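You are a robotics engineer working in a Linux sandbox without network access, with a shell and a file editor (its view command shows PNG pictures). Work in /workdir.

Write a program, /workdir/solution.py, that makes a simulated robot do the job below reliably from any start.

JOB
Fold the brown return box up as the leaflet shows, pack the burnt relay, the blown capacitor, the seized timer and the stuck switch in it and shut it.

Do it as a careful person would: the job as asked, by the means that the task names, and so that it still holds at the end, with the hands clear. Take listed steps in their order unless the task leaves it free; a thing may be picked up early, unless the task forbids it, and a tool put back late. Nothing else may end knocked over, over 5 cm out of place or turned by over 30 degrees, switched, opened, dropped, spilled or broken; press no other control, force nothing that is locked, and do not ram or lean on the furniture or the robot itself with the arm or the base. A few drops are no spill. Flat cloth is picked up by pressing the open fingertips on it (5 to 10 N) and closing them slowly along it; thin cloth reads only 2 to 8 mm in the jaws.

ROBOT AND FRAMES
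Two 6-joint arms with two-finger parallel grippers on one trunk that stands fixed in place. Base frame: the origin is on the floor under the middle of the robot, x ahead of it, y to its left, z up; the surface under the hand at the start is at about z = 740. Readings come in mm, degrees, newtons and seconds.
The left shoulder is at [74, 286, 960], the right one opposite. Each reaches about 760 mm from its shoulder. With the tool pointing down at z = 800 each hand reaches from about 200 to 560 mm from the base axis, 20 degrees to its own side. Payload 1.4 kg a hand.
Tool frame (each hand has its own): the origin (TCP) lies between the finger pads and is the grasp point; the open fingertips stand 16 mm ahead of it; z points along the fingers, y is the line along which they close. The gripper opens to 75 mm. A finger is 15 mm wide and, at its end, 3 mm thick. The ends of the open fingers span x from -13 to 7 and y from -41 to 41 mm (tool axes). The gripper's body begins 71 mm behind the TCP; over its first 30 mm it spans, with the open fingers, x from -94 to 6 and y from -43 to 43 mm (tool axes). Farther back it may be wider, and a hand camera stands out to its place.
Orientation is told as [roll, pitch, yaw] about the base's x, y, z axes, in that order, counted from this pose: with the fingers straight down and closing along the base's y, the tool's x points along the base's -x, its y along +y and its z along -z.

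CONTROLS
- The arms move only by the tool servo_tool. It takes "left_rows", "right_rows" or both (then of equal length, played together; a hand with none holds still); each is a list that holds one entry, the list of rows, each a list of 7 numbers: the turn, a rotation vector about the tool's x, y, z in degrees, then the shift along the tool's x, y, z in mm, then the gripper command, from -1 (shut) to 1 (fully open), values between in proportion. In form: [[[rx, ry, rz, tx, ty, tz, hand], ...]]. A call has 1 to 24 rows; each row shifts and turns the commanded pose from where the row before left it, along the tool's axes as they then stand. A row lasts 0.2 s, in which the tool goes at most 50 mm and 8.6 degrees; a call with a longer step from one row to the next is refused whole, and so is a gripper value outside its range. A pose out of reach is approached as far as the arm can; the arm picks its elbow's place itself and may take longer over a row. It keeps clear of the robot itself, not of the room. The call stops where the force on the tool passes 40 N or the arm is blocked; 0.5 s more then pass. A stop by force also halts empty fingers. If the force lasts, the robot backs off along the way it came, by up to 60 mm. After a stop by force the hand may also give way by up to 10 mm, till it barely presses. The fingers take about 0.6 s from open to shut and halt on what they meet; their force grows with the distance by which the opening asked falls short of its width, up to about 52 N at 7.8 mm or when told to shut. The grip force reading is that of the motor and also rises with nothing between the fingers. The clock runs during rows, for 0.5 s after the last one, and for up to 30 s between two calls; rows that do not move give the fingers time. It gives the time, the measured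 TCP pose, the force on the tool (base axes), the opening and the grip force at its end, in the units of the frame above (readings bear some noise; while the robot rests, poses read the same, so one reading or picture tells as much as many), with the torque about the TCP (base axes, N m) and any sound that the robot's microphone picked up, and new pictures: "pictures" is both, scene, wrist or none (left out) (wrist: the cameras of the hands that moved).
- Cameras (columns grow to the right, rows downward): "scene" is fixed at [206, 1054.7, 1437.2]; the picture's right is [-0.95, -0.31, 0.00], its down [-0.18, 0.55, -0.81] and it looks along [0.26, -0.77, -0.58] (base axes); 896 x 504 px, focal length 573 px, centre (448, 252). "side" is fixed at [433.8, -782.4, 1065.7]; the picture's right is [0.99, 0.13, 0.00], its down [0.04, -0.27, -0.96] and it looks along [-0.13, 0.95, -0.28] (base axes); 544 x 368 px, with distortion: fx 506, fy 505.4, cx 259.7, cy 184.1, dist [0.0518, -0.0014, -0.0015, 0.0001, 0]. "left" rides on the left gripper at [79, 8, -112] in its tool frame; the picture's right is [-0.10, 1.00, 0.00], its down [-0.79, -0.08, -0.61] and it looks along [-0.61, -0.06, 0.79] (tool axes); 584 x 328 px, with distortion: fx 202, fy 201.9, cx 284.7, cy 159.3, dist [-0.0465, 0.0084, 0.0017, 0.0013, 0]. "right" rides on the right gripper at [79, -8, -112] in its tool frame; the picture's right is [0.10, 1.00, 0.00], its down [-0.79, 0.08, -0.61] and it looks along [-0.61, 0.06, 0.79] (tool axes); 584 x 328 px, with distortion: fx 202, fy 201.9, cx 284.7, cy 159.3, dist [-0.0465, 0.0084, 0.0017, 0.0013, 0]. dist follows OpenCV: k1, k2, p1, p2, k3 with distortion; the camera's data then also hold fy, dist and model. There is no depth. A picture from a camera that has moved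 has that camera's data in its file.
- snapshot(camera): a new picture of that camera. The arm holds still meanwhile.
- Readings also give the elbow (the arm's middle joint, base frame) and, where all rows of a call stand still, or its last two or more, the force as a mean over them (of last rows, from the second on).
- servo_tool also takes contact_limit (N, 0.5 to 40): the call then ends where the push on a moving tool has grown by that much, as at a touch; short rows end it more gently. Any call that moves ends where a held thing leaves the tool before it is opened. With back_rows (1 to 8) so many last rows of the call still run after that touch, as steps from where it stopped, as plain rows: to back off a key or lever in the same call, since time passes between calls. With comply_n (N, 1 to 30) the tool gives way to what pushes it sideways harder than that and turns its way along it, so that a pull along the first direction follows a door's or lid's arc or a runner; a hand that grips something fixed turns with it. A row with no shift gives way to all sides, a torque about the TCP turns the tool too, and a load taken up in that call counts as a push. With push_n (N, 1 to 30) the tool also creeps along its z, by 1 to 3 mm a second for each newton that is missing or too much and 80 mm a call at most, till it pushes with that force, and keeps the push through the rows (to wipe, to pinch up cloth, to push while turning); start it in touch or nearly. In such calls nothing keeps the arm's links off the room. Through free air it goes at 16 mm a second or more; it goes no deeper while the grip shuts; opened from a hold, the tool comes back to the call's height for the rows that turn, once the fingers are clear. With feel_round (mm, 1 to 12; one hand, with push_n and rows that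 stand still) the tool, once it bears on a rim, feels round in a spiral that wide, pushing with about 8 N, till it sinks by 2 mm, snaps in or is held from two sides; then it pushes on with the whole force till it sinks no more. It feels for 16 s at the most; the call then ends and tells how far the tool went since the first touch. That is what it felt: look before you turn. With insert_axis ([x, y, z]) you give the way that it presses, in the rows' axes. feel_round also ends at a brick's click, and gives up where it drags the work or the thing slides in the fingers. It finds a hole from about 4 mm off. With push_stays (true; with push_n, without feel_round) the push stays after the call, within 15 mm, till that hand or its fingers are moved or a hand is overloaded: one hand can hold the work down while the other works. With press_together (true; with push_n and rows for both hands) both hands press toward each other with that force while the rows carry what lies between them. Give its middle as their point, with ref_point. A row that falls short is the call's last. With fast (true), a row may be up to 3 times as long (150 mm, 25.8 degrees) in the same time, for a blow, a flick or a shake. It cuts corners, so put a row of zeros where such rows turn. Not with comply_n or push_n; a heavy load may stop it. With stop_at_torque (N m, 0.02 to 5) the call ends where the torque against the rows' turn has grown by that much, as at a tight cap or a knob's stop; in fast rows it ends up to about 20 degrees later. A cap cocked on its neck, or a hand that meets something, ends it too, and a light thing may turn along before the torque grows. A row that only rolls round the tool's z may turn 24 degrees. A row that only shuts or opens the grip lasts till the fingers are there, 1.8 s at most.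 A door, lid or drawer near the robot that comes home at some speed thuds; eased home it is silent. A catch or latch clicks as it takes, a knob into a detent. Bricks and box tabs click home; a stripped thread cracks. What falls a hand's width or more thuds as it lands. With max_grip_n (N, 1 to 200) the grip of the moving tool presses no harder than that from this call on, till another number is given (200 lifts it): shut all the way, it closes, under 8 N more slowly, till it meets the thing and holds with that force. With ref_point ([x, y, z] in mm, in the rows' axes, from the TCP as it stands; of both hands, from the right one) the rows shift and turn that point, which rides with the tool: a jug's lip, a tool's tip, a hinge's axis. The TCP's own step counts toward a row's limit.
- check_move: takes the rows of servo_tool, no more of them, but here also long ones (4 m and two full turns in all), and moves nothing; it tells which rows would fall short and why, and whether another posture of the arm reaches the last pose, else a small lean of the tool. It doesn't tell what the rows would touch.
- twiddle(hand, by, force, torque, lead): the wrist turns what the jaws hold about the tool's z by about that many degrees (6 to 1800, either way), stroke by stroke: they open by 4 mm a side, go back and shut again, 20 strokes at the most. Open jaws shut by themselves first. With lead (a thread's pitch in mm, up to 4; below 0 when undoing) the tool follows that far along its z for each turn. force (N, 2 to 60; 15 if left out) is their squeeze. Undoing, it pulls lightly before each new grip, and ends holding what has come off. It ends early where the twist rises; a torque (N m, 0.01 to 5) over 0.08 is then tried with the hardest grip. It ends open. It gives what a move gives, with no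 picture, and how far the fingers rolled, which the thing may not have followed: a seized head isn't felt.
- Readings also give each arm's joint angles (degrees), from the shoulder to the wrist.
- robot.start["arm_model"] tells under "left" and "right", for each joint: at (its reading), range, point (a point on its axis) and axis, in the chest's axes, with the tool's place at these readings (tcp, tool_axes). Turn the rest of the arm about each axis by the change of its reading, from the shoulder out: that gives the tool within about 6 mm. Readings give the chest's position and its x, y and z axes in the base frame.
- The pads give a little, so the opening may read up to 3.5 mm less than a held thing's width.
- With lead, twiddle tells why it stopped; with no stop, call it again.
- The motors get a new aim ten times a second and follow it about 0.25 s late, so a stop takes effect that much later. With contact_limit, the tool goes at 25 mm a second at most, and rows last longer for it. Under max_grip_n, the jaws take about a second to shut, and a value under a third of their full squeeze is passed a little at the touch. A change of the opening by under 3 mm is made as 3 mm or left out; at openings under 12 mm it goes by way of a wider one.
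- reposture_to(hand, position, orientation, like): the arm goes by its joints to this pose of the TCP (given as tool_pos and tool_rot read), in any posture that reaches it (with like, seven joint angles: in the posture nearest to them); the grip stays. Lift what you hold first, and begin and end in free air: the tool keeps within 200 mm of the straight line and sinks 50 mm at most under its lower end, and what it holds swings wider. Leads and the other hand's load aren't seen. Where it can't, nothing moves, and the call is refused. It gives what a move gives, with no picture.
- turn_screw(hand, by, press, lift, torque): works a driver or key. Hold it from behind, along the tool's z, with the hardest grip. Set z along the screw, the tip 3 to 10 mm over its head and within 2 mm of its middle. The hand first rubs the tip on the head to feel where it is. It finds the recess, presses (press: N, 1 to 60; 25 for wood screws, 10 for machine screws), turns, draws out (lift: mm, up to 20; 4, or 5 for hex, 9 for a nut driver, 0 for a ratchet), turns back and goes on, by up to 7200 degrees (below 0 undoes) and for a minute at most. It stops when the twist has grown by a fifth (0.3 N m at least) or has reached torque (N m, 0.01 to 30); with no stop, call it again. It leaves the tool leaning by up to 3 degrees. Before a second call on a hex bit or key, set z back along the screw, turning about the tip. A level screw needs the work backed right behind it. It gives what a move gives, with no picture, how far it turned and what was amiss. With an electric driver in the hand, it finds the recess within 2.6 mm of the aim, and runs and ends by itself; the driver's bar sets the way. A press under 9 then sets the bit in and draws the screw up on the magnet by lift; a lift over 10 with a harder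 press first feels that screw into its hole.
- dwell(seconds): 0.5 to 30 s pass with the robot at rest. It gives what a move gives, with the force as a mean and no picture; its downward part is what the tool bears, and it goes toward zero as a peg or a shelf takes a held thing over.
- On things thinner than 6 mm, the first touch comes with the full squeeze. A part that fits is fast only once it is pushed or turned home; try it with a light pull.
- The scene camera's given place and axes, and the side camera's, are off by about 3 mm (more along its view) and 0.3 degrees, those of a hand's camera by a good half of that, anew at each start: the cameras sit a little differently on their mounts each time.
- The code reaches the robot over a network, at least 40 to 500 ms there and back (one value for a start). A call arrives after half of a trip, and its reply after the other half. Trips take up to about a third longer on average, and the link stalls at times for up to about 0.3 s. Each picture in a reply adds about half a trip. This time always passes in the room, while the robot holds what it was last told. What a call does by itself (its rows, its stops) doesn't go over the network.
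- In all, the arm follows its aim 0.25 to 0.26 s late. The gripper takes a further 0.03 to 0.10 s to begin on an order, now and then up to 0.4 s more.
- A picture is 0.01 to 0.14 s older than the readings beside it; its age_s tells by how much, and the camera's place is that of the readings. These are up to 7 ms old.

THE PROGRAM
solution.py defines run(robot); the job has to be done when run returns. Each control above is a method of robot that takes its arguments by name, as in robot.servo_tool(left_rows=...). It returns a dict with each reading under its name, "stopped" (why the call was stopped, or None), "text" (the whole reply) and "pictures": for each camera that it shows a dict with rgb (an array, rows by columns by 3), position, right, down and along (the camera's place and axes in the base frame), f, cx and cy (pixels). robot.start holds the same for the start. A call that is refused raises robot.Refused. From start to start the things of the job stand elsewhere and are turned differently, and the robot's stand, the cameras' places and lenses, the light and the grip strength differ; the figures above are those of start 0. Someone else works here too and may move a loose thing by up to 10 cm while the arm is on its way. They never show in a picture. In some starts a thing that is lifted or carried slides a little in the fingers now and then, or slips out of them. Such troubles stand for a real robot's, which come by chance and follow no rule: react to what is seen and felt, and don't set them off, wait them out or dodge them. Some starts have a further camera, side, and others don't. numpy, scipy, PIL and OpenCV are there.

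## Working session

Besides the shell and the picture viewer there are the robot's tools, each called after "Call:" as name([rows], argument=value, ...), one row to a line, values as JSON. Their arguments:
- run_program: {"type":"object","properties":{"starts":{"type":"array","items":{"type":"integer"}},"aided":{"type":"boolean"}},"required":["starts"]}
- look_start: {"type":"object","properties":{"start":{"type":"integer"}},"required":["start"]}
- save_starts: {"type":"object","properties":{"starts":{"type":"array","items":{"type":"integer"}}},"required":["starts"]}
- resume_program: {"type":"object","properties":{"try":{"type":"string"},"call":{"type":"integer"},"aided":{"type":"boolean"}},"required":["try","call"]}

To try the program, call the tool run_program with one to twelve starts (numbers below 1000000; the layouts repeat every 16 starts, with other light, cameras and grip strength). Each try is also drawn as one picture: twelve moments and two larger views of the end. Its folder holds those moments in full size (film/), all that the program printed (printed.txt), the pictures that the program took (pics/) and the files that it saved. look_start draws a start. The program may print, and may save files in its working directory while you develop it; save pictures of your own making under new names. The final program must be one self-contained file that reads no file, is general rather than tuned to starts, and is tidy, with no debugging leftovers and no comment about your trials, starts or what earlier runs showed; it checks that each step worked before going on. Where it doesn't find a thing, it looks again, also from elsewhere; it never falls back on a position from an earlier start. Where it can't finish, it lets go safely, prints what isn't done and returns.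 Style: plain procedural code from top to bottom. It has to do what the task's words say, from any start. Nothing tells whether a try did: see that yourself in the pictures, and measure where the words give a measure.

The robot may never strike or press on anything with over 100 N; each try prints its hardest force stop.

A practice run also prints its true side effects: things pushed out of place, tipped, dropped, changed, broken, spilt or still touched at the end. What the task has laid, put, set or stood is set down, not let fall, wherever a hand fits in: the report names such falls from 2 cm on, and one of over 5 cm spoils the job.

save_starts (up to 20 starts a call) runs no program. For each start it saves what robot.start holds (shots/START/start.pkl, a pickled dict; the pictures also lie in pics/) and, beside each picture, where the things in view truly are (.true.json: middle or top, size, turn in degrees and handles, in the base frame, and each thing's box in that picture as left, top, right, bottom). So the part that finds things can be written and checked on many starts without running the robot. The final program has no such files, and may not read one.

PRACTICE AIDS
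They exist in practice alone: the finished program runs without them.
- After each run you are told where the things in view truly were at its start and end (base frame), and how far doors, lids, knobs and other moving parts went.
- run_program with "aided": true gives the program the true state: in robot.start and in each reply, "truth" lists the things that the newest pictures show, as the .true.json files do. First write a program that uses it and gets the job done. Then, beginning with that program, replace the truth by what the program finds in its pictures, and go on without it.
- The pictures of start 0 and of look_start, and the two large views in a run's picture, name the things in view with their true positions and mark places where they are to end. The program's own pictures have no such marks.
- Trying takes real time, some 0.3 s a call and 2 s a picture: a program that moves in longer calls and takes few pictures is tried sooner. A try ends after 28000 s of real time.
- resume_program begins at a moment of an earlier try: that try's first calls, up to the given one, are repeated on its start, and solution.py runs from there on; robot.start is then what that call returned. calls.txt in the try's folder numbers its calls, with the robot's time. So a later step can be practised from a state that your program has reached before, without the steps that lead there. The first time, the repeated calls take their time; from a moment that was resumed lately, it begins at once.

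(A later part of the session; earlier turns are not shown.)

```bash
cd /workdir && cat p/b_see.py p/c_look.py
```

```text
# ---------------------------------------------------------------- the blank

def block(u0, u1, v0, v1):
    return [(u0, v0), (u1, v0), (u1, v1), (u0, v1)]


def list_panels():
    """Name, parent, a point of the crease, the way out from it and the outline, all as it lies flat."""
    panels = [('floor', None, (0, 0), (0, 1), block(-91.5, 91.5, -81.5, 81.5)),
              ('front wall', 'floor', (0, -81.7), (0, -1), block(-92.5, 92.5, -130.8, -81.7)),
              ('wall top', 'front wall', (0, -130.8), (0, -1), block(-88, 88, -137.4, -130.8)),
              ('inner wall', 'wall top', (0, -137.4), (0, -1), block(-86.5, 86.5, -183.5, -137.4)),
              ('back wall', 'floor', (0, 81.5), (0, 1), block(-90, 90, 81.5, 130.4)),
              ('lid', 'back wall', (0, 130.4), (0, 1), block(-86.7, 86.7, 130.4, 283.7)),
              ('flap', 'lid', (0, 283.7), (0, 1), [(-82, 283.7), (82, 283.7), (70, 324), (-70, 324)])]
    for side, s in SIGN.items():
        for name, parent, (u, v), (du, dv), outline in (
                ('side', 'floor', (91.5, 0), (1, 0), block(91.5, 140.5, -78.3, 78.3)),
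                ('front ear', side + ' side', (0, -78.3), (0, -1), [(95.5, -137), (129, -137), (138.5, -119),
                                                                    (138.5, -78.3), (95.5, -78.3)]),
                ('back ear', side + ' side', (0, 78.3), (0, 1), [(94.5, 78.3), (139, 78.3), (139, 115),
                                                                 (128, 134), (94.5, 134)]),
                ('wing', 'lid', (86.7, 0), (1, 0), [(86.7, 136), (104, 145), (118, 161), (128.5, 182),
                                                    (128.5, 260), (86.7, 276)])):
            panels.append((side + ' ' + name, parent, (s * u, v), (s * du, dv),
                           [(s * a, b) for a, b in outline[::s]]))
    return panels


def list_edges():
    """Points along all outlines with their panel and direction, and each outline as half planes."""
    owner, points, along, fences = [], [], [], np.zeros((len(PANELS), 8, 3))
    for k, panel in enumerate(PANELS):
        corners = np.c_[panel[4], np.zeros(len(panel[4]))]
        for j, (a, b) in enumerate(zip(corners, np.roll(corners, -1, 0))):
            n = max(1, round(np.linalg.norm(b - a) / 7))
            out = np.cross(unit(b - a), UP)
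            fences[k, j] = out[0], out[1], -out @ a
            owner += [k] * n
            points += [a + (b - a) * (i + 0.5) / n for i in range(n)]
            along += [unit(b - a)] * n
    return np.array(owner), np.array(points), np.array(along), fences


def line_of(name):
    """A panel and all that it hangs on."""
    return [] if name is None else [name] + line_of(PANELS[NAMES.index(name)][1])


PANELS = list_panels()
NAMES = [panel[0] for panel in PANELS]
OWNER, EDGE, EDGE_WAY, FENCES = list_edges()
HANGS_ON = np.array([[other in line_of(name) for other in NAMES] for name in NAMES])
CREASE = np.array([(*panel[2], 0) for panel in PANELS], float)
AXIS = np.cross([(*panel[3], 0) for panel in PANELS], UP)
FOLDS = 6       # a fit's figures: x, y, z of the box, the camera's turn, the box's heading, the folds


def panel_frames(fit, pivot):
    """Turn and shift that take each panel from the flat blank to where a camera sees it."""
    turns = Rotation.from_rotvec(AXIS * np.radians(fit[FOLDS:])[:, None]).as_matrix()
    error = Rotation.from_rotvec(np.radians(fit[3:6])).as_matrix()
    R, t = [error @ turn(UP, fit[FOLDS] - 90)], [pivot + error @ (fit[:3] + 1.5 * UP - pivot)]
    for k in range(1, len(PANELS)):
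        j = NAMES.index(PANELS[k][1])
        R.append(R[j] @ turns[k])
        t.append(t[j] + R[j] @ (CREASE[k] - turns[k] @ CREASE[k]))
    return np.array(R), np.array(t)


def first_hits(R, t, eye, rays):
    """The nearest panel on each ray (-1 for none) and how far off it is."""
    start = np.einsum('kji,kj->ki', R, eye - t)
    local = np.einsum('kji,nj->kni', R, rays)
    far = -start[:, None, 2] / (local[..., 2] + 1e-9)
    points = start[:, None] + far[..., None] * local
    points[..., 2] = 1
    far[((points @ FENCES.transpose(0, 2, 1)).max(2) > 0.4) | (far < 0)] = 1e6
    return np.where(far.min(0) < 1e6, far.argmin(0), -1), far.min(0)


# ---------------------------------------------------------------- pictures

def project(view, points):
    """Column and row of points; far outside the picture for those that the camera cannot see."""
    d = np.asarray(points, float) - view.position
    z = d @ view.along
    x, y = d @ view.right / np.maximum(z, 1), d @ view.down / np.maximum(z, 1)
    r2 = np.minimum(x * x + y * y, 6)
    k1, k2, p1, p2, k3 = view.dist
    g = 1 + r2 * (k1 + r2 * (k2 + r2 * k3))
    x, y = x * g + 2 * p1 * x * y + p2 * (r2 + 2 * x * x), y * g + p1 * (r2 + 2 * y * y) + 2 * p2 * x * y
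    pixels = np.stack([view.f * x + view.cx - 0.5, view.fy * y + view.cy - 0.5], -1)
    return np.where((z > 1)[..., None], np.clip(pixels, -9000, 9000), -9000).astype(np.float32)


def sample(view, image, points):
    """The image's values at a grid of points; 0 outside it."""
    return cv2.remap(image, project(view, points), None, cv2.INTER_LINEAR)


def robot_hulls(hand, margin):
    """Convex clouds of points that cover a hand and its arm."""
    p, R = read_pose(hand)
    _, _, at, _ = arm_pose(hand, joints(hand))
    half = opening(hand) / 2
    hulls = [[(x, s * (half + y), z) for x, z, thick in ((7, 17, 3), (-7, 17, 3), (9, -72, 26), (-82, -72, 26))
              for y in (0, thick)] for s in (-1, 1)]
    hulls.append([(x, y, z) for x in (-96, 4) for y in (-52, 52) for z in (-65, -101)])
    hulls = [p + np.array(hull, float) @ R.T for hull in hulls]
    balls = unit([(x, y, z) for x in (-1, 0, 1) for y in (-1, 0, 1) for z in (-1, 0, 1) if x or y or z])
    hulls = [(hull[:, None] + margin * balls).reshape(-1, 3) for hull in hulls]
    if margin > 3:
        neck, eye = p + R @ [-44, 0, -115], p + R @ [85, 0, -122]
        for a, b, radius in ((neck, at[4], 42), (neck, eye, 16), (eye, eye, 26), (at[3], at[3], 55),
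                             (at[3], at[2], 45), (at[2], at[1], 50), (at[1], at[0], 60)):
            hulls.append(np.vstack([a + (radius + margin) * balls, b + (radius + margin) * balls]))
    return hulls


def table_grid(x0, x1, y0, y1, step, height=0):
    x, y = np.meshgrid(np.arange(x0, x1, step), np.arange(y0, y1, step), indexing='ij')
    return np.stack([x, y, np.full(x.shape, TABLE + height)], -1)


def make_view(camera, picture):
    """A picture with its camera's data, and maps of what is free of the robot and what is card."""
    view = SimpleNamespace(camera=camera, **{'fy': picture['f'], 'dist': np.zeros(5), **picture})
    view.pivot = tip(camera) if camera in HANDS else np.array(view.position, float)
    view.free = np.ones(view.rgb.shape[:2], np.float32)
    for hand in HANDS:
        for hull in robot_hulls(hand, 2 if hand == camera else 8):
            hull = hull[(hull - view.position) @ view.along > 25]
            if len(hull) > 2:
                cv2.fillConvexPoly(view.free, cv2.convexHull(project(view, hull).astype(np.int32)), 0)
    rgb = cv2.GaussianBlur(view.rgb.astype(np.float32), (0, 0), 0.7)
    grid = table_grid(300, 720, -450, 300, 6)
    seen = sample(view, rgb, grid)[sample(view, view.free, grid) > 0.99]
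    seen = seen if len(seen) > 200 else rgb.reshape(-1, 3)
    warmth = (seen[:, 0] - seen[:, 2]) / (seen[:, 0] + seen[:, 2] + 12)
    grey = seen[warmth < max(0.1, np.percentile(warmth, 10))]
    white = np.median(grey[grey.sum(1) >= np.median(grey.sum(1))], 0)
    view.colour = rgb / white
    red, blue = view.colour[..., 0], view.colour[..., 2]
    view.card = np.clip(((red - blue) / (red + blue + 0.08) - 0.03) / 0.12, 0, 1)
    view.light = np.log(view.colour.mean(2) + 0.08)
    return view


def take_view(camera):
    return make_view(camera, S.robot.snapshot(camera=camera)['pictures'][camera])


# ---------------------------------------------------------------- fitting the box to a picture

def visible_edges(view, fit):
    """The outline points that a view should show. Their normals are a pixel long and point off the card."""
    R, t = panel_frames(fit, view.pivot)
    points = np.einsum('nij,nj->ni', R[OWNER], EDGE) + t[OWNER]
    keep = np.flatnonzero(sample(view, view.free, points[None])[0] > 0.99)
    far = np.linalg.norm(points[keep] - view.position, axis=1)
    keep = keep[first_hits(R, t, view.position, unit(points[keep] - view.position))[1] > far - 6]
    points, owner = points[keep], OWNER[keep]
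    rays = unit(points - view.position)
    pixel = ((points - view.position) @ view.along / view.f)[:, None]
    along = np.einsum('nij,nj->ni', R[owner], EDGE_WAY[keep])
    normal = unit(np.cross(along, rays) + 1e-9)
    a, b = (first_hits(R, t, view.position, unit(points + s * normal * (2.5 * pixel + 2) - view.position))[0]
            for s in (-1, 1))
    faces = [R[k, :, 2] * np.sign((R[k, :, 2] * rays).sum(1))[:, None] for k in (a, b)]
    rim = (a < 0) != (b < 0)
    ridge = (a >= 0) & (b >= 0) & ((faces[0] * faces[1]).sum(1) < 0.75)
    normal[a < 0] *= -1
    points = points + normal * (1.5 * rim * np.abs((R[owner, :, 2] * normal).sum(1)))[:, None]
    use = rim | ridge
    return SimpleNamespace(points=points[use], normal=(normal * pixel)[use], along=(along * pixel)[use],
                           owner=owner[use], rim=rim[use], R=R, t=t)


def edge_strength(view, edges, reach):
    """How much each place along each normal, up to reach pixels either way, looks like its edge."""
    steps = np.arange(-reach - 2, reach + 3)[:, None]
    line = edges.points[:, None] + steps * edges.normal[:, None]
    maps = np.dstack([view.card, view.light, view.free])
    card, light, free = np.moveaxis(
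        sum(sample(view, maps, line + s * edges.along[:, None]) for s in (-1.5, 0, 1.5)) / 3, 2, 0)
    rim = (card[:, :-4] + card[:, 1:-3] - card[:, 3:-1] - card[:, 4:]) / 2
    ridge = np.tanh(3.5 * np.abs(light[:, 1:-3] - light[:, 3:-1])) * np.minimum(card[:, :-4], card[:, 4:])
    strength = np.where(edges.rim[:, None], np.maximum(rim, 0), 0.8 * ridge)
    return strength * (np.minimum(free[:, :-4], free[:, 4:]) > 0.99)


def edge_slopes(view, fit, edges):
    """By how many pixels each edge point moves along its normal for each of the fit's figures."""
    normal = edges.normal / (edges.normal ** 2).sum(1)[:, None]
    axes = np.einsum('kij,kj->ki', edges.R, np.vstack([UP, AXIS[1:]]))
    pivots = np.einsum('kij,kj->ki', edges.R, CREASE) + edges.t
    folds = (np.cross(edges.points[:, None] - pivots, normal[:, None]) * axes).sum(2) * HANGS_ON[edges.owner]
    return np.hstack([normal, np.radians(np.cross(edges.points - view.pivot, normal)), np.radians(folds)])


def refine(view, start, guess, doubt, narrowing=(1, 0.7, 0.45, 0.3, 0.2, 0.1, 0.05, 0.02)):
    """Moves a fit from start till the model's edges lie on the picture's, held back by guess and doubt."""
    fit = start
    for k in narrowing:
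        edges = visible_edges(view, fit)
        if len(edges.rim) < 8:
            break
        J = edge_slopes(view, fit, edges)
        width = np.clip(1.3 * k * np.linalg.norm(J * doubt, axis=1), 1.5, 16)
        reach = int(2 * width.max()) + 1
        steps = np.arange(-reach, reach + 1)
        strength = edge_strength(view, edges, reach)
        liked = strength * np.exp(-0.5 * (steps / width[:, None]) ** 2)
        near = strength ** 3 * (np.abs(steps - steps[liked.argmax(1)][:, None]) <= 2)
        offset = near @ steps / (near.sum(1) + 1e-9)
        trust = np.clip(2 * near.max(1) ** (1 / 3) - 0.4, 0, 1) * (liked.max(1) > 0.05)
        trust *= np.where(edges.rim, 1, 0.5) / (2 + width ** 2 / 4)
        change = np.zeros(len(fit))
        for scale in (1.5, 0.8, 0.5):
            weight = trust / (1 + ((offset - J @ change) / (scale * width + 0.4)) ** 2) ** 2
            A = J.T @ (weight[:, None] * J) + np.diag(doubt ** -2.0)
            change = np.linalg.solve(A, J.T @ (weight * offset) + (guess - fit) / doubt ** 2)
        fit = fit + change
    return fit


def support(view, fit):
    """How well a picture bears a fit out: in all, as a length of rim, and as a share of the rim that can show.

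    Beyond the bare table the ground may be as brown as the card."""
    edges = visible_edges(view, fit)
    if edges.rim.sum() < 8:
        return 0, 0, 0
    good = np.clip(edge_strength(view, edges, 1).max(1) / 0.5, 0, 1)
    rays = edges.points - view.position
    gaps = np.linalg.norm(np.cross(rays[:, None], unit(rays)), axis=2)
    weight = 1 / np.maximum(1 - gaps / 7, 0).sum(1)
    x, y, _ = (view.position + rays * (TABLE - view.position[2]) / np.minimum(rays[:, 2:], -1)).T
    off_table = (x < 305) | (x > 760) | (y < -380) | (x > 470) & (y > 280)
    merged = off_table & (sample(view, view.card, (edges.points + 3 * edges.normal)[None])[0] > 0.5)
    rim = weight * edges.rim * np.where(merged, good + 0.01, 1)
    return weight @ np.where(edges.rim, good - 0.4, 0.6 * (good - 0.15)), rim @ good, rim @ good / rim.sum()


def merit(view, fit):
    return support(view, fit)[0]


def believable(view, fit):
    _, length, share = support(view, fit)
    return length > 12 and share > 0.65


def search(view, fit, spin, far):
    """Fits, within spin and far of the one given, whose shadows on the table cover most card and least else."""
    cell, half = 5, 76
    x, y = fit[:2] - far - cell * half
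    size = 2 * (far + cell * half) + 1
    evidence = sample(view, (2 * view.card - 1) * view.free, table_grid(x, x + size, y, y + size, cell))
    found = []
    for change in np.arange(-spin, spin + 1, 5):
        trial = fit.copy()
        trial[FOLDS] += change
        shape = np.zeros((2 * half + 1, 2 * half + 1), np.uint8)
        for panel, R, t in zip(PANELS, *panel_frames(trial, view.pivot)):
            rays = np.array(panel[4], float) @ R[:, :2].T + t - view.position
            shadow = view.position + rays * ((TABLE - view.position[2]) / np.minimum(rays[:, 2:], -20))
            cv2.fillConvexPoly(shape, np.round((shadow - fit[:3])[:, 1::-1] / cell + half).astype(np.int32), 1)
        pattern = 2.0 * shape - cv2.dilate(shape, np.ones((9, 9)))
        _, score, _, (j, i) = cv2.minMaxLoc(cv2.matchTemplate(evidence, pattern.astype(np.float32), cv2.TM_CCORR))
        trial[:2] += np.array([i, j]) * cell - far
        found.append((score, trial))
    return [trial for _, trial in sorted(found, key=lambda item: -item[0])[:5]]


def fit_view(view, shift=8, spin=1.5, unsure=()):
    """The best fit of the box near where it is believed to be; unsure gives folds with their ranges."""
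    guess = S.fit.copy()
    guess[2:6] = TABLE + S.offset[view.camera][2], 0, 0, S.twist.get(view.camera, 0)
    tilt = (2, 3, 3, 2) if view.camera in HANDS else (1, 0.01, 0.01, 0.01)
    doubt = np.r_[shift, shift, tilt, spin, np.where(S.creased[1:], 3, 0.3)]
    loose = doubt.copy()
    ranges = [(FOLDS + NAMES.index(name), low, high) for name, low, high in unsure]
    for k, low, high in ranges:
        loose[k] = min(8, (high - low) / 4)

    def worth(fit):
        return merit(view, fit) - 0.5 * (((fit - guess) / doubt)[:FOLDS + 1] ** 2).sum() - 0.04 * np.abs(fit - guess).sum()

    def folded(fit, k, a):
        return np.r_[fit[:k], a, fit[k + 1:]]

    starts = [guess] + [folded(guess, k, a) for k, low, high in ranges[:1] for a in np.arange(low + 8, high, 20)]
    fit = max([refine(view, start, start, loose) for start in starts], key=worth)
    if support(view, fit)[2] < 0.88:
        starts = [guess + np.pad(1.5 * shift * way(a)[:2], (0, len(guess) - 2)) for a in range(45, 360, 90)]
        fit = max([fit] + [refine(view, start, guess, loose) for start in starts], key=worth)
    for k, low, high in ranges:
        fit = max([folded(fit, k, a) for a in (fit[k], *np.arange(low, high + 1, 4))], key=worth)
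        guess[k], doubt[k] = fit[k], 5
    return refine(view, fit, guess, doubt, (0.2, 0.1, 0.05)) if unsure else fit


def believe(fit):
    S.fit, S.origin, S.heading = fit, fit[:3], fit[FOLDS]
    S.U, S.V = way(S.heading - 90), way(S.heading)


def go_by(camera):
    """Shifts the believed place of the box to where a camera has it: each camera and its hand are a little off."""
    believe(np.r_[S.fit[:2] + S.offset[camera][:2] - S.offset[S.camera][:2], TABLE + S.offset[camera][2], S.fit[3:]])
    S.camera = camera


def adopt(fit, unsure):
    """Believes a fit's place of the box and, of its folds, those that were in doubt."""
    told = [name in [other for other, _, _ in unsure] for name in NAMES[1:]]
    believe(np.r_[fit[:FOLDS + 1], np.where(told, fit[FOLDS + 1:], S.fit[FOLDS + 1:])])


def locate(view, spin=30, far=130):
    """Looks for the box farther afield in one view, if need be with the last folds otherwise. Tells whether it is there."""
    go_by(view.camera)
    before = S.fit
    trials = search(view, np.r_[S.fit[:3], 0, 0, 0, S.fit[FOLDS:]], spin, far)
    for unsure in ([], [(name, -60 * ('ear' in name), 112) for name in S.changed])[:1 + bool(S.changed)]:
        fits = []
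        for S.fit in trials:
            fits.append(fit_view(view, 10, 4, unsure))
        fit = max(fits, key=lambda f: merit(view, f))
        if believable(view, fit):
            adopt(fit, unsure)
            return True
    believe(before)
    return False


def look(camera, shift=8, spin=1.5, unsure=()):
    """Takes a picture and finds the box as that camera has it; a box far from its place stops the step."""
    view = take_view(camera)
    share = (0.5 if camera in S.compared else 1) * (camera != S.camera)
    shift = shift if camera in S.compared else 16
    go_by(camera)
    before = S.fit
    fit = fit_view(view, shift, spin, unsure)
    if not believable(view, fit):
        if not locate(take_view('scene')):
            raise Trouble('the box was lost from sight')
        go_by(camera)
        fit = fit_view(view, 14, 2, unsure)
    if believable(view, fit):
        adopt(fit, unsure)
    elif unsure or apart(S.origin, [before[:3]]) > 30:
        raise Trouble('the box is not as it should be')
    else:
        believe(before)
    if apart(S.origin, [before[:3]]) > 25 + 2 * shift:
        raise Trouble('the box has been moved')
    S.offset[camera] += (S.origin - before[:3]) * [share, share, 0]
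    S.twist[camera] += 0.5 * (S.fit[5] - S.twist[camera])
    S.compared.add(camera)
    return view


def find_again():
    """Looks for the box from above with each camera in turn."""
    for hand in HANDS:
        unpin(hand)
        rest(hand)
    spin = 40 if fold('back wall') > 20 else 90 if S.creased.any() else 180
    if locate(take_view('scene'), spin, 200):
        return
    for k, hand in product(range(3), HANDS[::-1]):
        go(hand, *lookout(hand, k), clear=200)
        if locate(take_view(hand), spin, 200):
            return
        rest(hand)
    raise Trouble('the box is not to be seen')


def lookout(hand, k=0):
    """A place, axes and opening from which a hand's camera sees much of the table."""
    x, y, lean = ((300, 150, 15), (410, 130, -5), (310, 340, 5))[k]
    return np.array([x, -y * SIGN[hand], TABLE + 210]), upright(0, lean, (-1, 0, 0)), 75


def at(u, v, z=0):
    return S.origin + u * S.U + v * S.V + z * UP


def in_box(point):
    return np.array([S.U, S.V, UP]) @ (point - S.origin)


def fold(name):
    return S.fit[FOLDS + NAMES.index(name)]


def expect(name, angle):
    S.fit[FOLDS + NAMES.index(name)] = angle
    S.creased[NAMES.index(name)] = True
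    S.changed = [other for other in NAMES if other == name or other in S.changed]


def on_panel(name, u, v, lift=0, folds=()):
    """Where a point of the flat blank is now, or would be with some folds at other angles."""
    fit = np.r_[S.fit[:3], 0, 0, 0, S.fit[FOLDS:]]
    for other, angle in dict(folds).items():
        fit[FOLDS + NAMES.index(other)] = angle
    R, t = panel_frames(fit, S.origin)
    return R[NAMES.index(name)] @ [u, v, lift] + t[NAMES.index(name)]


# ---------------------------------------------------------------- finding the parts

PARTS = {'burnt relay': (40, 32, (5, 8)),       # length, width, and the middle as told from the red label
         'blown capacitor': (47, 33, (0, 7)),
         'seized timer': (54, 44, (11, 11)),
         'stuck switch': (42, 26, (0, 0))}
PART_TOP = 20.5


def righted(view, error):
    """The view with its camera turned back by the error found for it."""
    T = Rotation.from_rotvec(np.radians(error)).as_matrix().T
    return SimpleNamespace(**{**vars(view), 'position': view.pivot + T @ (view.position - view.pivot),
                              'right': T @ view.right, 'down': T @ view.down, 'along': T @ view.along})


def redness(colour):
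    red, green, blue = np.moveaxis(colour, -1, 0)
    return (red - green - np.maximum(green - blue, 0)) / (red + green + 0.15)


def red_marks(view, x0, x1, y0, y1, height=PART_TOP):
    """Middle, direction, length and breadth of each red patch at the height of a part's top."""
    grid = table_grid(x0, x1, y0, y1, 1, height)
    red = cv2.GaussianBlur(sample(view, redness(view.colour) * view.free, grid), (0, 0), 1.5)
    cores = red > np.maximum(0.055, 0.5 * cv2.dilate(red, np.ones((25, 25))))
    count, labels, stats, _ = cv2.connectedComponentsWithStats(cores.astype(np.uint8))
    marks = []
    for k in range(1, count):
        if 45 < stats[k, 4] < 750:
            points = grid[labels == k]
            spreads, axes = np.linalg.eigh(np.cov(points[:, :2].T))
            marks.append((points.mean(0), heading(axes[:, 1]), *np.sqrt(12 * np.abs(spreads[::-1]))))
    return marks


def patch(view, image, middle, yaw, xs, ys):
    x, y = np.meshgrid(xs, ys, indexing='ij')
    return sample(view, image, middle + x[..., None] * way(yaw) + y[..., None] * way(yaw + 90))


def outline_merit(view, middle, yaw, length, width):
    """How well a top of that size, lying there, is marked out by edges and free of them inside."""
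    logs = np.log(patch(view, view.colour, middle, yaw, np.arange(-34, 35), np.arange(-34, 35)) + 0.08)
    a, b, total = round(length / 2), round(width / 2), 0
    for image, a, b in ((logs, a, b), (logs.transpose(1, 0, 2), b, a)):
        steps = np.tanh(5 * np.abs(image[3:] - image[:-3]).max(2))[:, 37 - b:32 + b]
        lines = np.percentile(steps, 30, axis=1)
        total += lines[31 - a:35 - a].max() + lines[31 + a:35 + a].max() - lines[37 - a:29 + a].mean()
    return total / 4


def parts_near(view, place, far=130, height=PART_TOP):
    """The parts that a close view shows round a place: name, middle and direction of each."""
    parts = []
    for label, yaw, length, breadth in red_marks(view, place[0] - far, place[0] + far,
                                                 place[1] - far, place[1] + far, height):
        if not (17 < length < 38 and length > 1.5 * breadth):
            continue
        red, _, blue = np.median(patch(view, view.colour, label, yaw, np.arange(-16, 17), [-9, 9]), (0, 1))
        options = []
        for name, (long, wide, (dx, dy)) in PARTS.items():
            for a in yaw + np.array([0, -5, 5, 180, 175, 185]):
                middle = label + dx * way(a) + dy * way(a + 90)
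                dot = redness(patch(view, view.colour, label, a, np.arange(23, 28), np.arange(18, 23))).mean() > 0.1
                sign = {'seized timer': 2 * dot - 1, 'stuck switch': 2 * (blue - red > 0.15 * (blue + red)) - 1}
                options.append((outline_merit(view, middle, a, long, wide) + 0.6 * sign.get(name, 0), name, middle, a))
        score, name, middle, a = max(options, key=lambda option: option[0])
        if score > 0.25:
            parts.append(SimpleNamespace(name=name, place=middle * [1, 1, 0] + TABLE * UP, yaw=a, size=PARTS[name][:2]))
    if height == PART_TOP and apart(place, [part.place for part in parts]) > 35:
        parts += lumps_near(view, place, parts)
    return sorted(parts, key=lambda part: apart(place, [part.place]))


def lumps_near(view, place, parts):
    """Other things of a part's size, found by their sharp edges: after a fall a part may hide its label."""
    plain = view.free * (view.card < 0.7)
    for part in parts:
        corners = [part.place + turn(UP, part.yaw) @ (np.array([part.size[0] / 2 + 3, part.size[1] / 2 + 3, PART_TOP]) * corner)
                   for corner in product((-1, 1), (-1, 1), (0, 1))]
        cv2.fillConvexPoly(plain, cv2.convexHull(project(view, corners).astype(np.int32)), 0)
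    grid = table_grid(max(place[0] - 110, 225), place[0] + 120, max(place[1] - 110, -375), place[1] + 120, 1, 13)
    light = sample(view, view.light, grid)
    (dx, dy), soft = (np.gradient(cv2.GaussianBlur(light, (0, 0), blur)) for blur in (1.2, 4))
    edges = (np.hypot(dx, dy) - 1.2 * np.hypot(*soft) > 0.018) & (cv2.erode(sample(view, plain, grid), np.ones((7, 7))) > 0.99)
    count, labels = cv2.connectedComponents(cv2.dilate(edges.astype(np.uint8), np.ones((11, 11))))
    lumps = []
    for own in (edges & (labels == k) for k in range(1, count)):
        yaw = np.angle(((dx + 1j * dy)[own] ** 4).sum(), deg=True) / 4
        axes = np.array([way(yaw), way(yaw + 90)])
        low, high = np.percentile(grid[own] @ axes.T, [1, 99], axis=0)
        middle, size = (low + high) / 2 @ axes + TABLE * UP, high - low
        if own.sum() > 280 and 20 < min(size) and max(size) < 85 and apart(middle, [part.place for part in parts]) > 38:
            lumps.append(SimpleNamespace(name='fallen part', place=middle, yaw=yaw + 90 * (size[1] > size[0]), size=(54, 47)))
    return lumps


def spot_parts(views, right_end):
    """Rough places of the parts in distant views."""
    spots = []
    for view in views:
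        for middle, _, length, _ in red_marks(view, 130, 780, right_end, 240):
            ring = patch(view, view.colour, middle, 0, [-45, 0, 45], [-45, 0, 45]).reshape(-1, 3)
            plain = (np.ptp(ring, axis=1) < 0.2 * ring.max(1)) & (ring.min(1) > 0.2)
            if length < 40 and plain.sum() >= 3 and on_free_ground(middle):
                spots.append((np.linalg.norm(middle - view.position) / view.f, middle - PART_TOP * UP))
    places = []
    for _, place in sorted(spots, key=lambda spot: spot[0]):
        if all(np.linalg.norm(place - other) > 42 for other in places):
            places.append(place)
    return places


def upright_view(view):
    """A hand camera's view, set right by the box if that is in it."""
    fit = fit_view(view, 14, 0.5)
    return righted(view, fit[3:6]) if believable(view, fit) else view


def on_free_ground(points):
    """Whether points keep out of the far left of the table, where the leaflet stands, or within the blank's first place."""
    return (points[..., None, :2] <= S.bounds).all(-1).any(-1)
```

```bash
cd /workdir && sed -n 1,330p p/e_fold.py
```

```text
# ---------------------------------------------------------------- ways of handling the card

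def crease(middle, out, up=UP):
    """A crease by a point of it, the way out along its flat panel, and the way in which that folds."""
    return SimpleNamespace(middle=middle, out=out, up=up, axis=np.cross(out, up), swing=np.eye(3))


def ray(K, a):
    return K.out * cos(a) + K.up * sin(a)


def arc(K, a, r):
    return K.middle + r * ray(K, a)


def polar(K, point):
    x, y = np.array([K.out, K.up]) @ (point - K.middle)
    return wrap(heading((x, y)) - 90) + 90, np.hypot(x, y)


def poise(hand, u, v, toward, work, lean=26, above=60):
    """Brings a hand over a point that it is to hold down, and the other to its place, axes and opening for work."""
    place = at(u, v, 3)
    R = across(hand, place, toward, lean, toward)
    R = swing_to_reach(hand, toward, [(place + 90 * UP, R), (place + 30 * toward, R)]) @ R
    go_both(**{hand: (place + above * UP, R, 0), OTHER[hand]: work})
    look(hand)
    return at(u, v, 3), R


def take_wall(hand, u, v, R, newtons):
    """Grips a side wall. Gives the tool axes that it is held with."""
    before = S.heading
    go(hand, at(u, v, 28) - 50 * R[:, 2], R, 40)
    look(hand)
    place, R = at(u, v, 28), turn(UP, S.heading - before) @ R
    ahead = lag(hand)
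    move(hand, [to(place + ahead - 35 * R[:, 2], R), to(place + ahead)], step=15)
    settle(hand, place)
    if not 0.8 < grip(hand, newtons) < 5 or tip(hand)[2] > place[2] + 10:
        raise Trouble('the %s hand missed the side wall' % hand)
    return R


def walls_up():
    return [side for side in HANDS[::-1] if fold(side + ' side') > 70]


def slide(station):
    """Draws the box over the table by a side wall."""
    for hand, side, v in product(HANDS[::-1], walls_up(), (0, -35, 35)):
        point, R = np.array([91.5 * SIGN[side], v]), across(hand, at(91.5 * SIGN[side], v), S.U)
        path = sliding_path(point, R, station)
        if all(reaches(hand, place + z * UP, Q) for place, Q in path for z in (0, 60)):
            break
    else:
        raise Trouble('the box is out of reach')
    rest(OTHER[hand])
    path = sliding_path(point, take_wall(hand, *point, R, 30), station)
    ahead = lag(hand) * UP
    move(hand, [to(place + ahead, Q) for place, Q in path[1:]], step=16, swing=5)
    settle(hand, path[-1][0])
    held = opening(hand) > 0.8
    release(hand, 30, 55 * UP)
    believe(np.r_[station[:2], S.fit[2:FOLDS], station[2], S.fit[FOLDS + 1:]])
    if not held:
        raise Trouble('the box slipped from the %s hand' % hand)
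    look(hand, 14, 5)


def sliding_path(point, R, station):
    """Places and axes for a hand that holds a point (u, v) of the box while that goes to a station."""
    change = station - box_pose()
    change[2] = wrap(change[2])
    return [(np.array([*placed(box_pose() + k * change, point), S.origin[2] + 28]), turn(UP, k * change[2]) @ R)
            for k in np.linspace(0, 1, 7)]


def bring(station):
    """Gets the box to a station unless it is there."""
    for _ in range(3):
        if misplaced(box_pose(), station) < 1.5:
            return
        slide(station) if walls_up() else push_blank()
    raise Trouble('the box would not go into place')


def finger(hand, K, a):
    """Tool axes for pushing a panel over with the shut fingers when it stands at an angle."""
    return K.swing @ across(hand, K.middle, K.out, np.interp(a, [25, 60, 95, 130], [48, 28, 6, 14]))


def sweeping_start(hand, K, length, pitch=0):
    """Sets the swing that a hand needs all through folding a panel. Gives the place, axes and opening to start at."""
    K.swing = turn(S.U, pitch)
    poses = [(arc(K, a, length + r), finger(hand, K, a)) for a, r in ((8, 25), (45, 70), (100, 0), (160, 25))]
    K.swing = swing_to_reach(hand, K.out, poses) @ K.swing
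    return arc(K, 0, length + 28) + 65 * UP, finger(hand, K, 0), 0


def get_under(hand, K, length, depth=10):
    """Feels for the table beside a panel, then slips the shut fingertips under its edge."""
    R, ahead = finger(hand, K, 0), lag(hand) * [1, 1, 0]
    spot = arc(K, 0, length + 22) + ahead
    move(hand, [to(spot + 15 * UP), pressing(hand, spot, R, -3 * UP)], step=14)
    K.middle[2] = tip(hand)[2]
    move(hand, [to(arc(K, 0, length + 22) + ahead + 2 * UP, R), to(arc(K, 0, length + 4) + 2 * UP),
                to(arc(K, 0, length - depth - 5) + 3 * UP)], step=12)


def sweep(hand, K, length, peak, press, fresh):
    """Pushes a panel round its crease to an angle, presses it flat if told to, and lets it come back.

    The arm is soft, so it is led ahead of the panel; the holding hand tells how far the card gives way."""
    push, lever = 4 if fresh else 1.5, length - 12
    middle, held = K.middle, tip(OTHER[hand])
    a, r = polar(K, tip(hand))
    for _ in range(12):
        ahead = min(a + (26 if a < 70 or not fresh else 18), peak + 10)
        b, radius = min(ahead, max(a + 8, 85)), r + np.clip(lever - r, -5, 10)
        inward = np.interp(a, [30, 50, 80], [1.5, 3, 0]) * (r > lever)
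        move(hand, [pressing(hand, K.middle + radius * (cos(ahead) * K.out + sin(b) * UP), finger(hand, K, b),
                             push * ray(K, b + 85) - inward * ray(K, b))], step=20)
        K.middle = middle + K.out * (K.out @ (tip(OTHER[hand]) - held))
        a, r = polar(K, tip(hand))
        push = min(0.16 * np.linalg.norm(lag(hand)), 12)
        if a > peak - 8 or r > length + 8:
            break
    R = finger(hand, K, a)
    if a > 60 and r > length + 1:
        path = [to(tip(hand) + 45 * UP, R)]
    else:
        if press and a > 95:
            a, R = 165, finger(hand, K, 165)
            move(hand, [pressing(hand, arc(K, b, lever - 1), R, (push + share * (press - push)) * ray(K, b + 85))
                        for b, share in ((135, 0.25), (152, 0.6), (a, 1))], step=14)
        path = [to(arc(K, b, length - 10), R) for b in np.linspace(a, 0.42 * a, 5)] + [to(arc(K, 0.42 * a, length + 25))]
    move(hand, path + [to(K.middle + 35 * K.out + 105 * UP)], step=20)


def rock(end):
    """Gives the front wall (end -1) or the back wall (1) its first bend by rocking the tray over that crease."""
    for hand, s in product(HANDS[::-1], (-1, 1)):
        R = turn(S.U, 24 * end) @ across(hand, at(91.5 * s, 35 * end), S.U)
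        if all(reaches(hand, *rocked(91.5 * s, end, R, a)) for a in (-8, 0, 58)):
            break
    else:
        raise Trouble('the box is out of reach')
    rest(OTHER[hand])
    R = take_wall(hand, 91.5 * s, 35 * end, R, 50)
    move(hand, [pressing(hand, *rocked(91.5 * s, end, R, a), -9 * min(1, a / 14) * UP) for a in (14, 28, 42, 55)], step=20)
    move(hand, [to(*rocked(91.5 * s, end, R, a)) for a in (36, 18, 0)], step=20)
    release(hand, 30, -55 * R[:, 2])


def rocked(u, end, R, a):
    T, pivot = turn(S.U, -a * end), at(0, 81.6 * end)
    return pivot + T @ (at(u, 35 * end, 28) - pivot), T @ R


# ---------------------------------------------------------------- the sides and their ears

def edge_axes(hand, K, lean, corner):
    """Tool axes for lifting the blank's far edge; with corner, that end of the fingertip is lowest and leads."""
    R, end = across(hand, arc(K, 0, 212), K.out, lean), S.V * np.sign(corner)
    return turn(np.cross(UP, end), abs(corner)) @ turn(np.cross(K.out, end), abs(corner)) @ R if corner else R


def lift_edge(hand, K, R, push):
    """Lifts the flat blank by its edge, which clings to a finger's pad. Tells whether that held."""
    ref = pad(R, K.out, 70)
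    spot = arc(K, 0, 247) + lag(hand) * [1, 1, 0]
    move(hand, [to(spot + 18 * UP, R), pressing(hand, spot, R, -4 * UP, ref)], ref, step=14)
    K.middle[2] = tip(hand, ref)[2]
    move(hand, [pressing(hand, arc(K, 0, 232), R, -n * K.out - 5 * UP, ref) for n in (3, push)], ref, step=10)
    r, path = polar(K, tip(hand, ref))[1], []
    for a in (0, 3, 6, 10, 16, 25, 35, 45, 56, 42, 28):
        Q = turn(K.axis, 0.7 * a) @ R
        Q = swing_to_reach(hand, Q[:, 1], [(arc(K, a, r - 40), Q)], ref, 70) @ Q
        path.append(pressing(hand, arc(K, a, r), Q, ray(K, a + 90) - push * ray(K, a), ref))
    for part in (path[:6], path[6:9]):
        move(hand, part, ref, step=20)
        if polar(K, tip(hand, ref))[1] < r - 4.5 * push:
            move(hand, [to(arc(K, 25, r + 30), R), to(arc(K, 0, 250) + 50 * UP)], ref)
            return False
    move(hand, path[9:] + [to(arc(K, 27, r + 22), R), to(arc(K, 22, r + 50))], ref)
    return True


def bend_side(side):
    """Gives a side wall its first bend: one hand holds it down, the other tilts the rest of the blank up."""
    s, hand, name = SIGN[side], OTHER[side], side + ' side'
    bring(FLAT_STATION)
    inward = -s * S.U
    R = across(hand, at(-120 * s, 0), inward, 5)
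    pin(side, *poise(side, 116 * s, 20, inward, (at(-120 * s, 0, 60), R, 70), 35, 45), 20, 3 * inward)
    look(hand)
    K = crease(at(91.5 * s, 0), -s * S.U)
    for lean, corner, push in ((5, 7, 6), (5, -7, 6), (16, 0, 6), (10, 7, 9), (10, -7, 9)):
        if lift_edge(hand, K, edge_axes(hand, K, lean, corner), push):
            break
    unpin(side)
    expect(name, 16)
    look(side, 14, 4, [(name, 0, 36)])
    if fold(name) < 9:
        raise Trouble('the %s did not bend' % name)


def raise_side(side):
    """Folds a side wall far over, so that it springs back to upright."""
    s, holder, name = SIGN[side], OTHER[side], side + ' side'
    bring(FLAT_STATION)
    for press in (27, 31, 34):
        K = crease(at(91.5 * s, 0, 1.5), s * S.U)
        pin(holder, *poise(holder, -40 * s, 0, K.out, sweeping_start(side, K, 49)), 22, 4 * K.out)
        look(side)
        K.middle = at(91.5 * s, 0, 1.5)
        get_under(side, K, 49)
        sweep(side, K, 49, 126, press, fold(name) < 40)
        unpin(holder)
        expect(name, 86)
        for end in ('front', 'back'):
            expect('%s %s ear' % (side, end), -25)
        go(holder, at(25 * s, -20, 105), upright(S.heading))
        look(holder, unsure=[(name, 0, 112), (side + ' front ear', -60, 10), (side + ' back ear', -60, 10)])
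        if fold(name) > 83:
            return
    if fold(name) < 78:
        raise Trouble('the %s does not stand' % name)


def ear_crease(side, end):
    s = SIGN[side]
    K = crease(at(91.5 * s, 78.3 * end, 28), end * S.V, -s * S.U)
    K.swing = swing_to_reach(side, S.U, [(arc(K, a, 42) + 52 * UP, ear_axes(K, a)) for a in (-30, 0, 50)])
    return K


def ear_axes(K, a):
    return turn(K.axis, a) @ K.swing @ upright(S.heading)


def swing_ear(hand, K, start):
    """Grips an ear and turns it inward."""
    R, ahead = ear_axes(K, max(start, -30)), lag(hand)
    move(hand, [to(arc(K, start, 38) + ahead + 35 * UP, R, 50), to(arc(K, start, 38) + ahead)], step=15)
    if 0.8 < grip(hand, 25) < 5:
        move(hand, [pressing(hand, arc(K, a, 38), ear_axes(K, a), 1.5 * ray(K, a + 90))
                    for a in np.linspace(max(start, -30), 68, 8)[1:]], step=12)
    release(hand, 30, 45 * UP)


def pinch_ear(hand, K, start, lead):
    """Pushes an ear on round with one finger, and pinches it flat against its side wall.

    The finger widens upward, so it meets the ear by lead nearer to the crease than its tip is."""
    R = ear_axes(K, 0)
    ref = pad(R, K.up, 60)
    path = [pressing(hand, arc(K, a, np.interp(a, [start, 70], [50 - lead, 35])) + lead * K.out - 2 * UP, R,
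                     (a > start) * 1.5 * ray(K, a + 90), ref) for a in np.linspace(start, 130, 7)]
    move(hand, [to(path[0][0] + 45 * UP, R, 60)], ref, step=30)
    move(hand, path, ref, step=14)
    flat = K.middle - 31 * K.out + 2 * K.up - 3 * UP
    move(hand, [to(flat + lag(hand) * [0.5, 0.5, 0], R, 0, 5), to(None, rows=2)], max_grip_n=30)
    away = flat + 8 * K.up + (42 + lead) * K.out
    move(hand, [to(flat + 8 * K.up + 6 * K.out, R, 50, 3), to(away), to(away + 50 * UP)], step=18)


def fold_ear(side, end):
    s, holder, name = SIGN[side], OTHER[side], side + (' back ear' if end > 0 else ' front ear')
    bring(FLAT_STATION)
    K = ear_crease(side, end)
    work = arc(K, fold(name), 38) + 48 * UP, ear_axes(K, np.clip(fold(name), -30, 0)), 50
    pin(holder, *poise(holder, -42 * s, -25 * end, s * S.U, work))
    look(side, unsure=[(name, -60, 100)])
    if fold(name) < 10:
        swing_ear(side, ear_crease(side, end), fold(name))
        expect(name, 30)
        look(side, unsure=[(name, -60, 100)])
    if fold(name) >= 5:
        pinch_ear(side, ear_crease(side, end), fold(name) - (35 if end > 0 else 50), 7 if end > 0 else 23)
        expect(name, 88)
        look(side, unsure=[(name, -60, 100)])
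    unpin(holder)
    if fold(name) < 80:
        raise Trouble('the %s does not stay in' % name)


# ---------------------------------------------------------------- the front wall

def straddling(K, v, z, gap, lean, push, down, rows=0):
    """A waypoint with the right hand's outer fingertip at v and z from the front crease, pushing in and down."""
    place = K.middle - v * K.out + (z - 1.5) * UP + gap / 2 * (UP * sin(lean) - K.out * cos(lean))
    return pressing('right', place, across('right', K.middle, K.out, lean), -push * K.out - down * UP, TIP, gap, rows)


def roll_front():
    """Stands the front wall up and rolls the inner wall down over the ears, between the fingers."""
    K = crease(at(0, -81.7, 1.5), -S.V)
    R = across('right', K.middle, K.out, 50)
    pin('left', *poise('left', -10, 16, K.out, (arc(K, 0, 130) + 70 * UP, R, 0), 30, 70), 20, 3 * K.out)
    look('right', unsure=[('front wall', 0, 60)])
    if fold('front wall') < 6:
        raise Trouble('the front wall did not bend')
    K = crease(at(0, -81.7, 1.5), -S.V)
    get_under('right', K, 102)
    move('right', [pressing('right', arc(K, a, np.interp(a, [45, 70], [93, 86])), R, 1.8 * ray(K, a + 90) - (a < 50) * 1.5 * ray(K, a))
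                   for a in range(20, 71, 10)], step=14)
    move('right', [straddling(K, *pose) for pose in (
        (-60, 40, 56, 50, 1.5, 0, 4), (-36, 44, 56, 50, 2, 0), (-18, 42, 56, 50, 3, 1), (-3, 36, 56, 50, 4, 2),
        (-3, 35, 46, 36, 4, 3))], step=10, max_grip_n=200)
    for pose in ((34, 34, 32, 4, 5, 3), (33, 28, 22, 4, 9, 3), (30, 28, 0, 3, 12)):
        move('right', [straddling(K, -3, *pose)], step=10)
    for z, down in ((16, 12), (12, 17), (12, 23)):
        if tip('right')[2] > K.middle[2] + 15:
            move('right', [straddling(K, -3, z, 28, 0, 2, down)], step=8)
    for gap in (22, 16, 10):
        move('right', [straddling(K, -3, 12, gap, 0, 1, 0, 2)])
    for name, angle in (('front wall', 52), ('wall top', 56), ('inner wall', 32)):
        expect(name, angle)
    if not 6.5 < grip('right', 25) < 12:
        raise Trouble('the inner wall did not roll in')
    wall = tip('right') * [1, 1, 0] + (K.middle[2] + 24) * UP
    release('right', 20, wall - tip('right'))
    return wall


def seat_tabs(wall):
```

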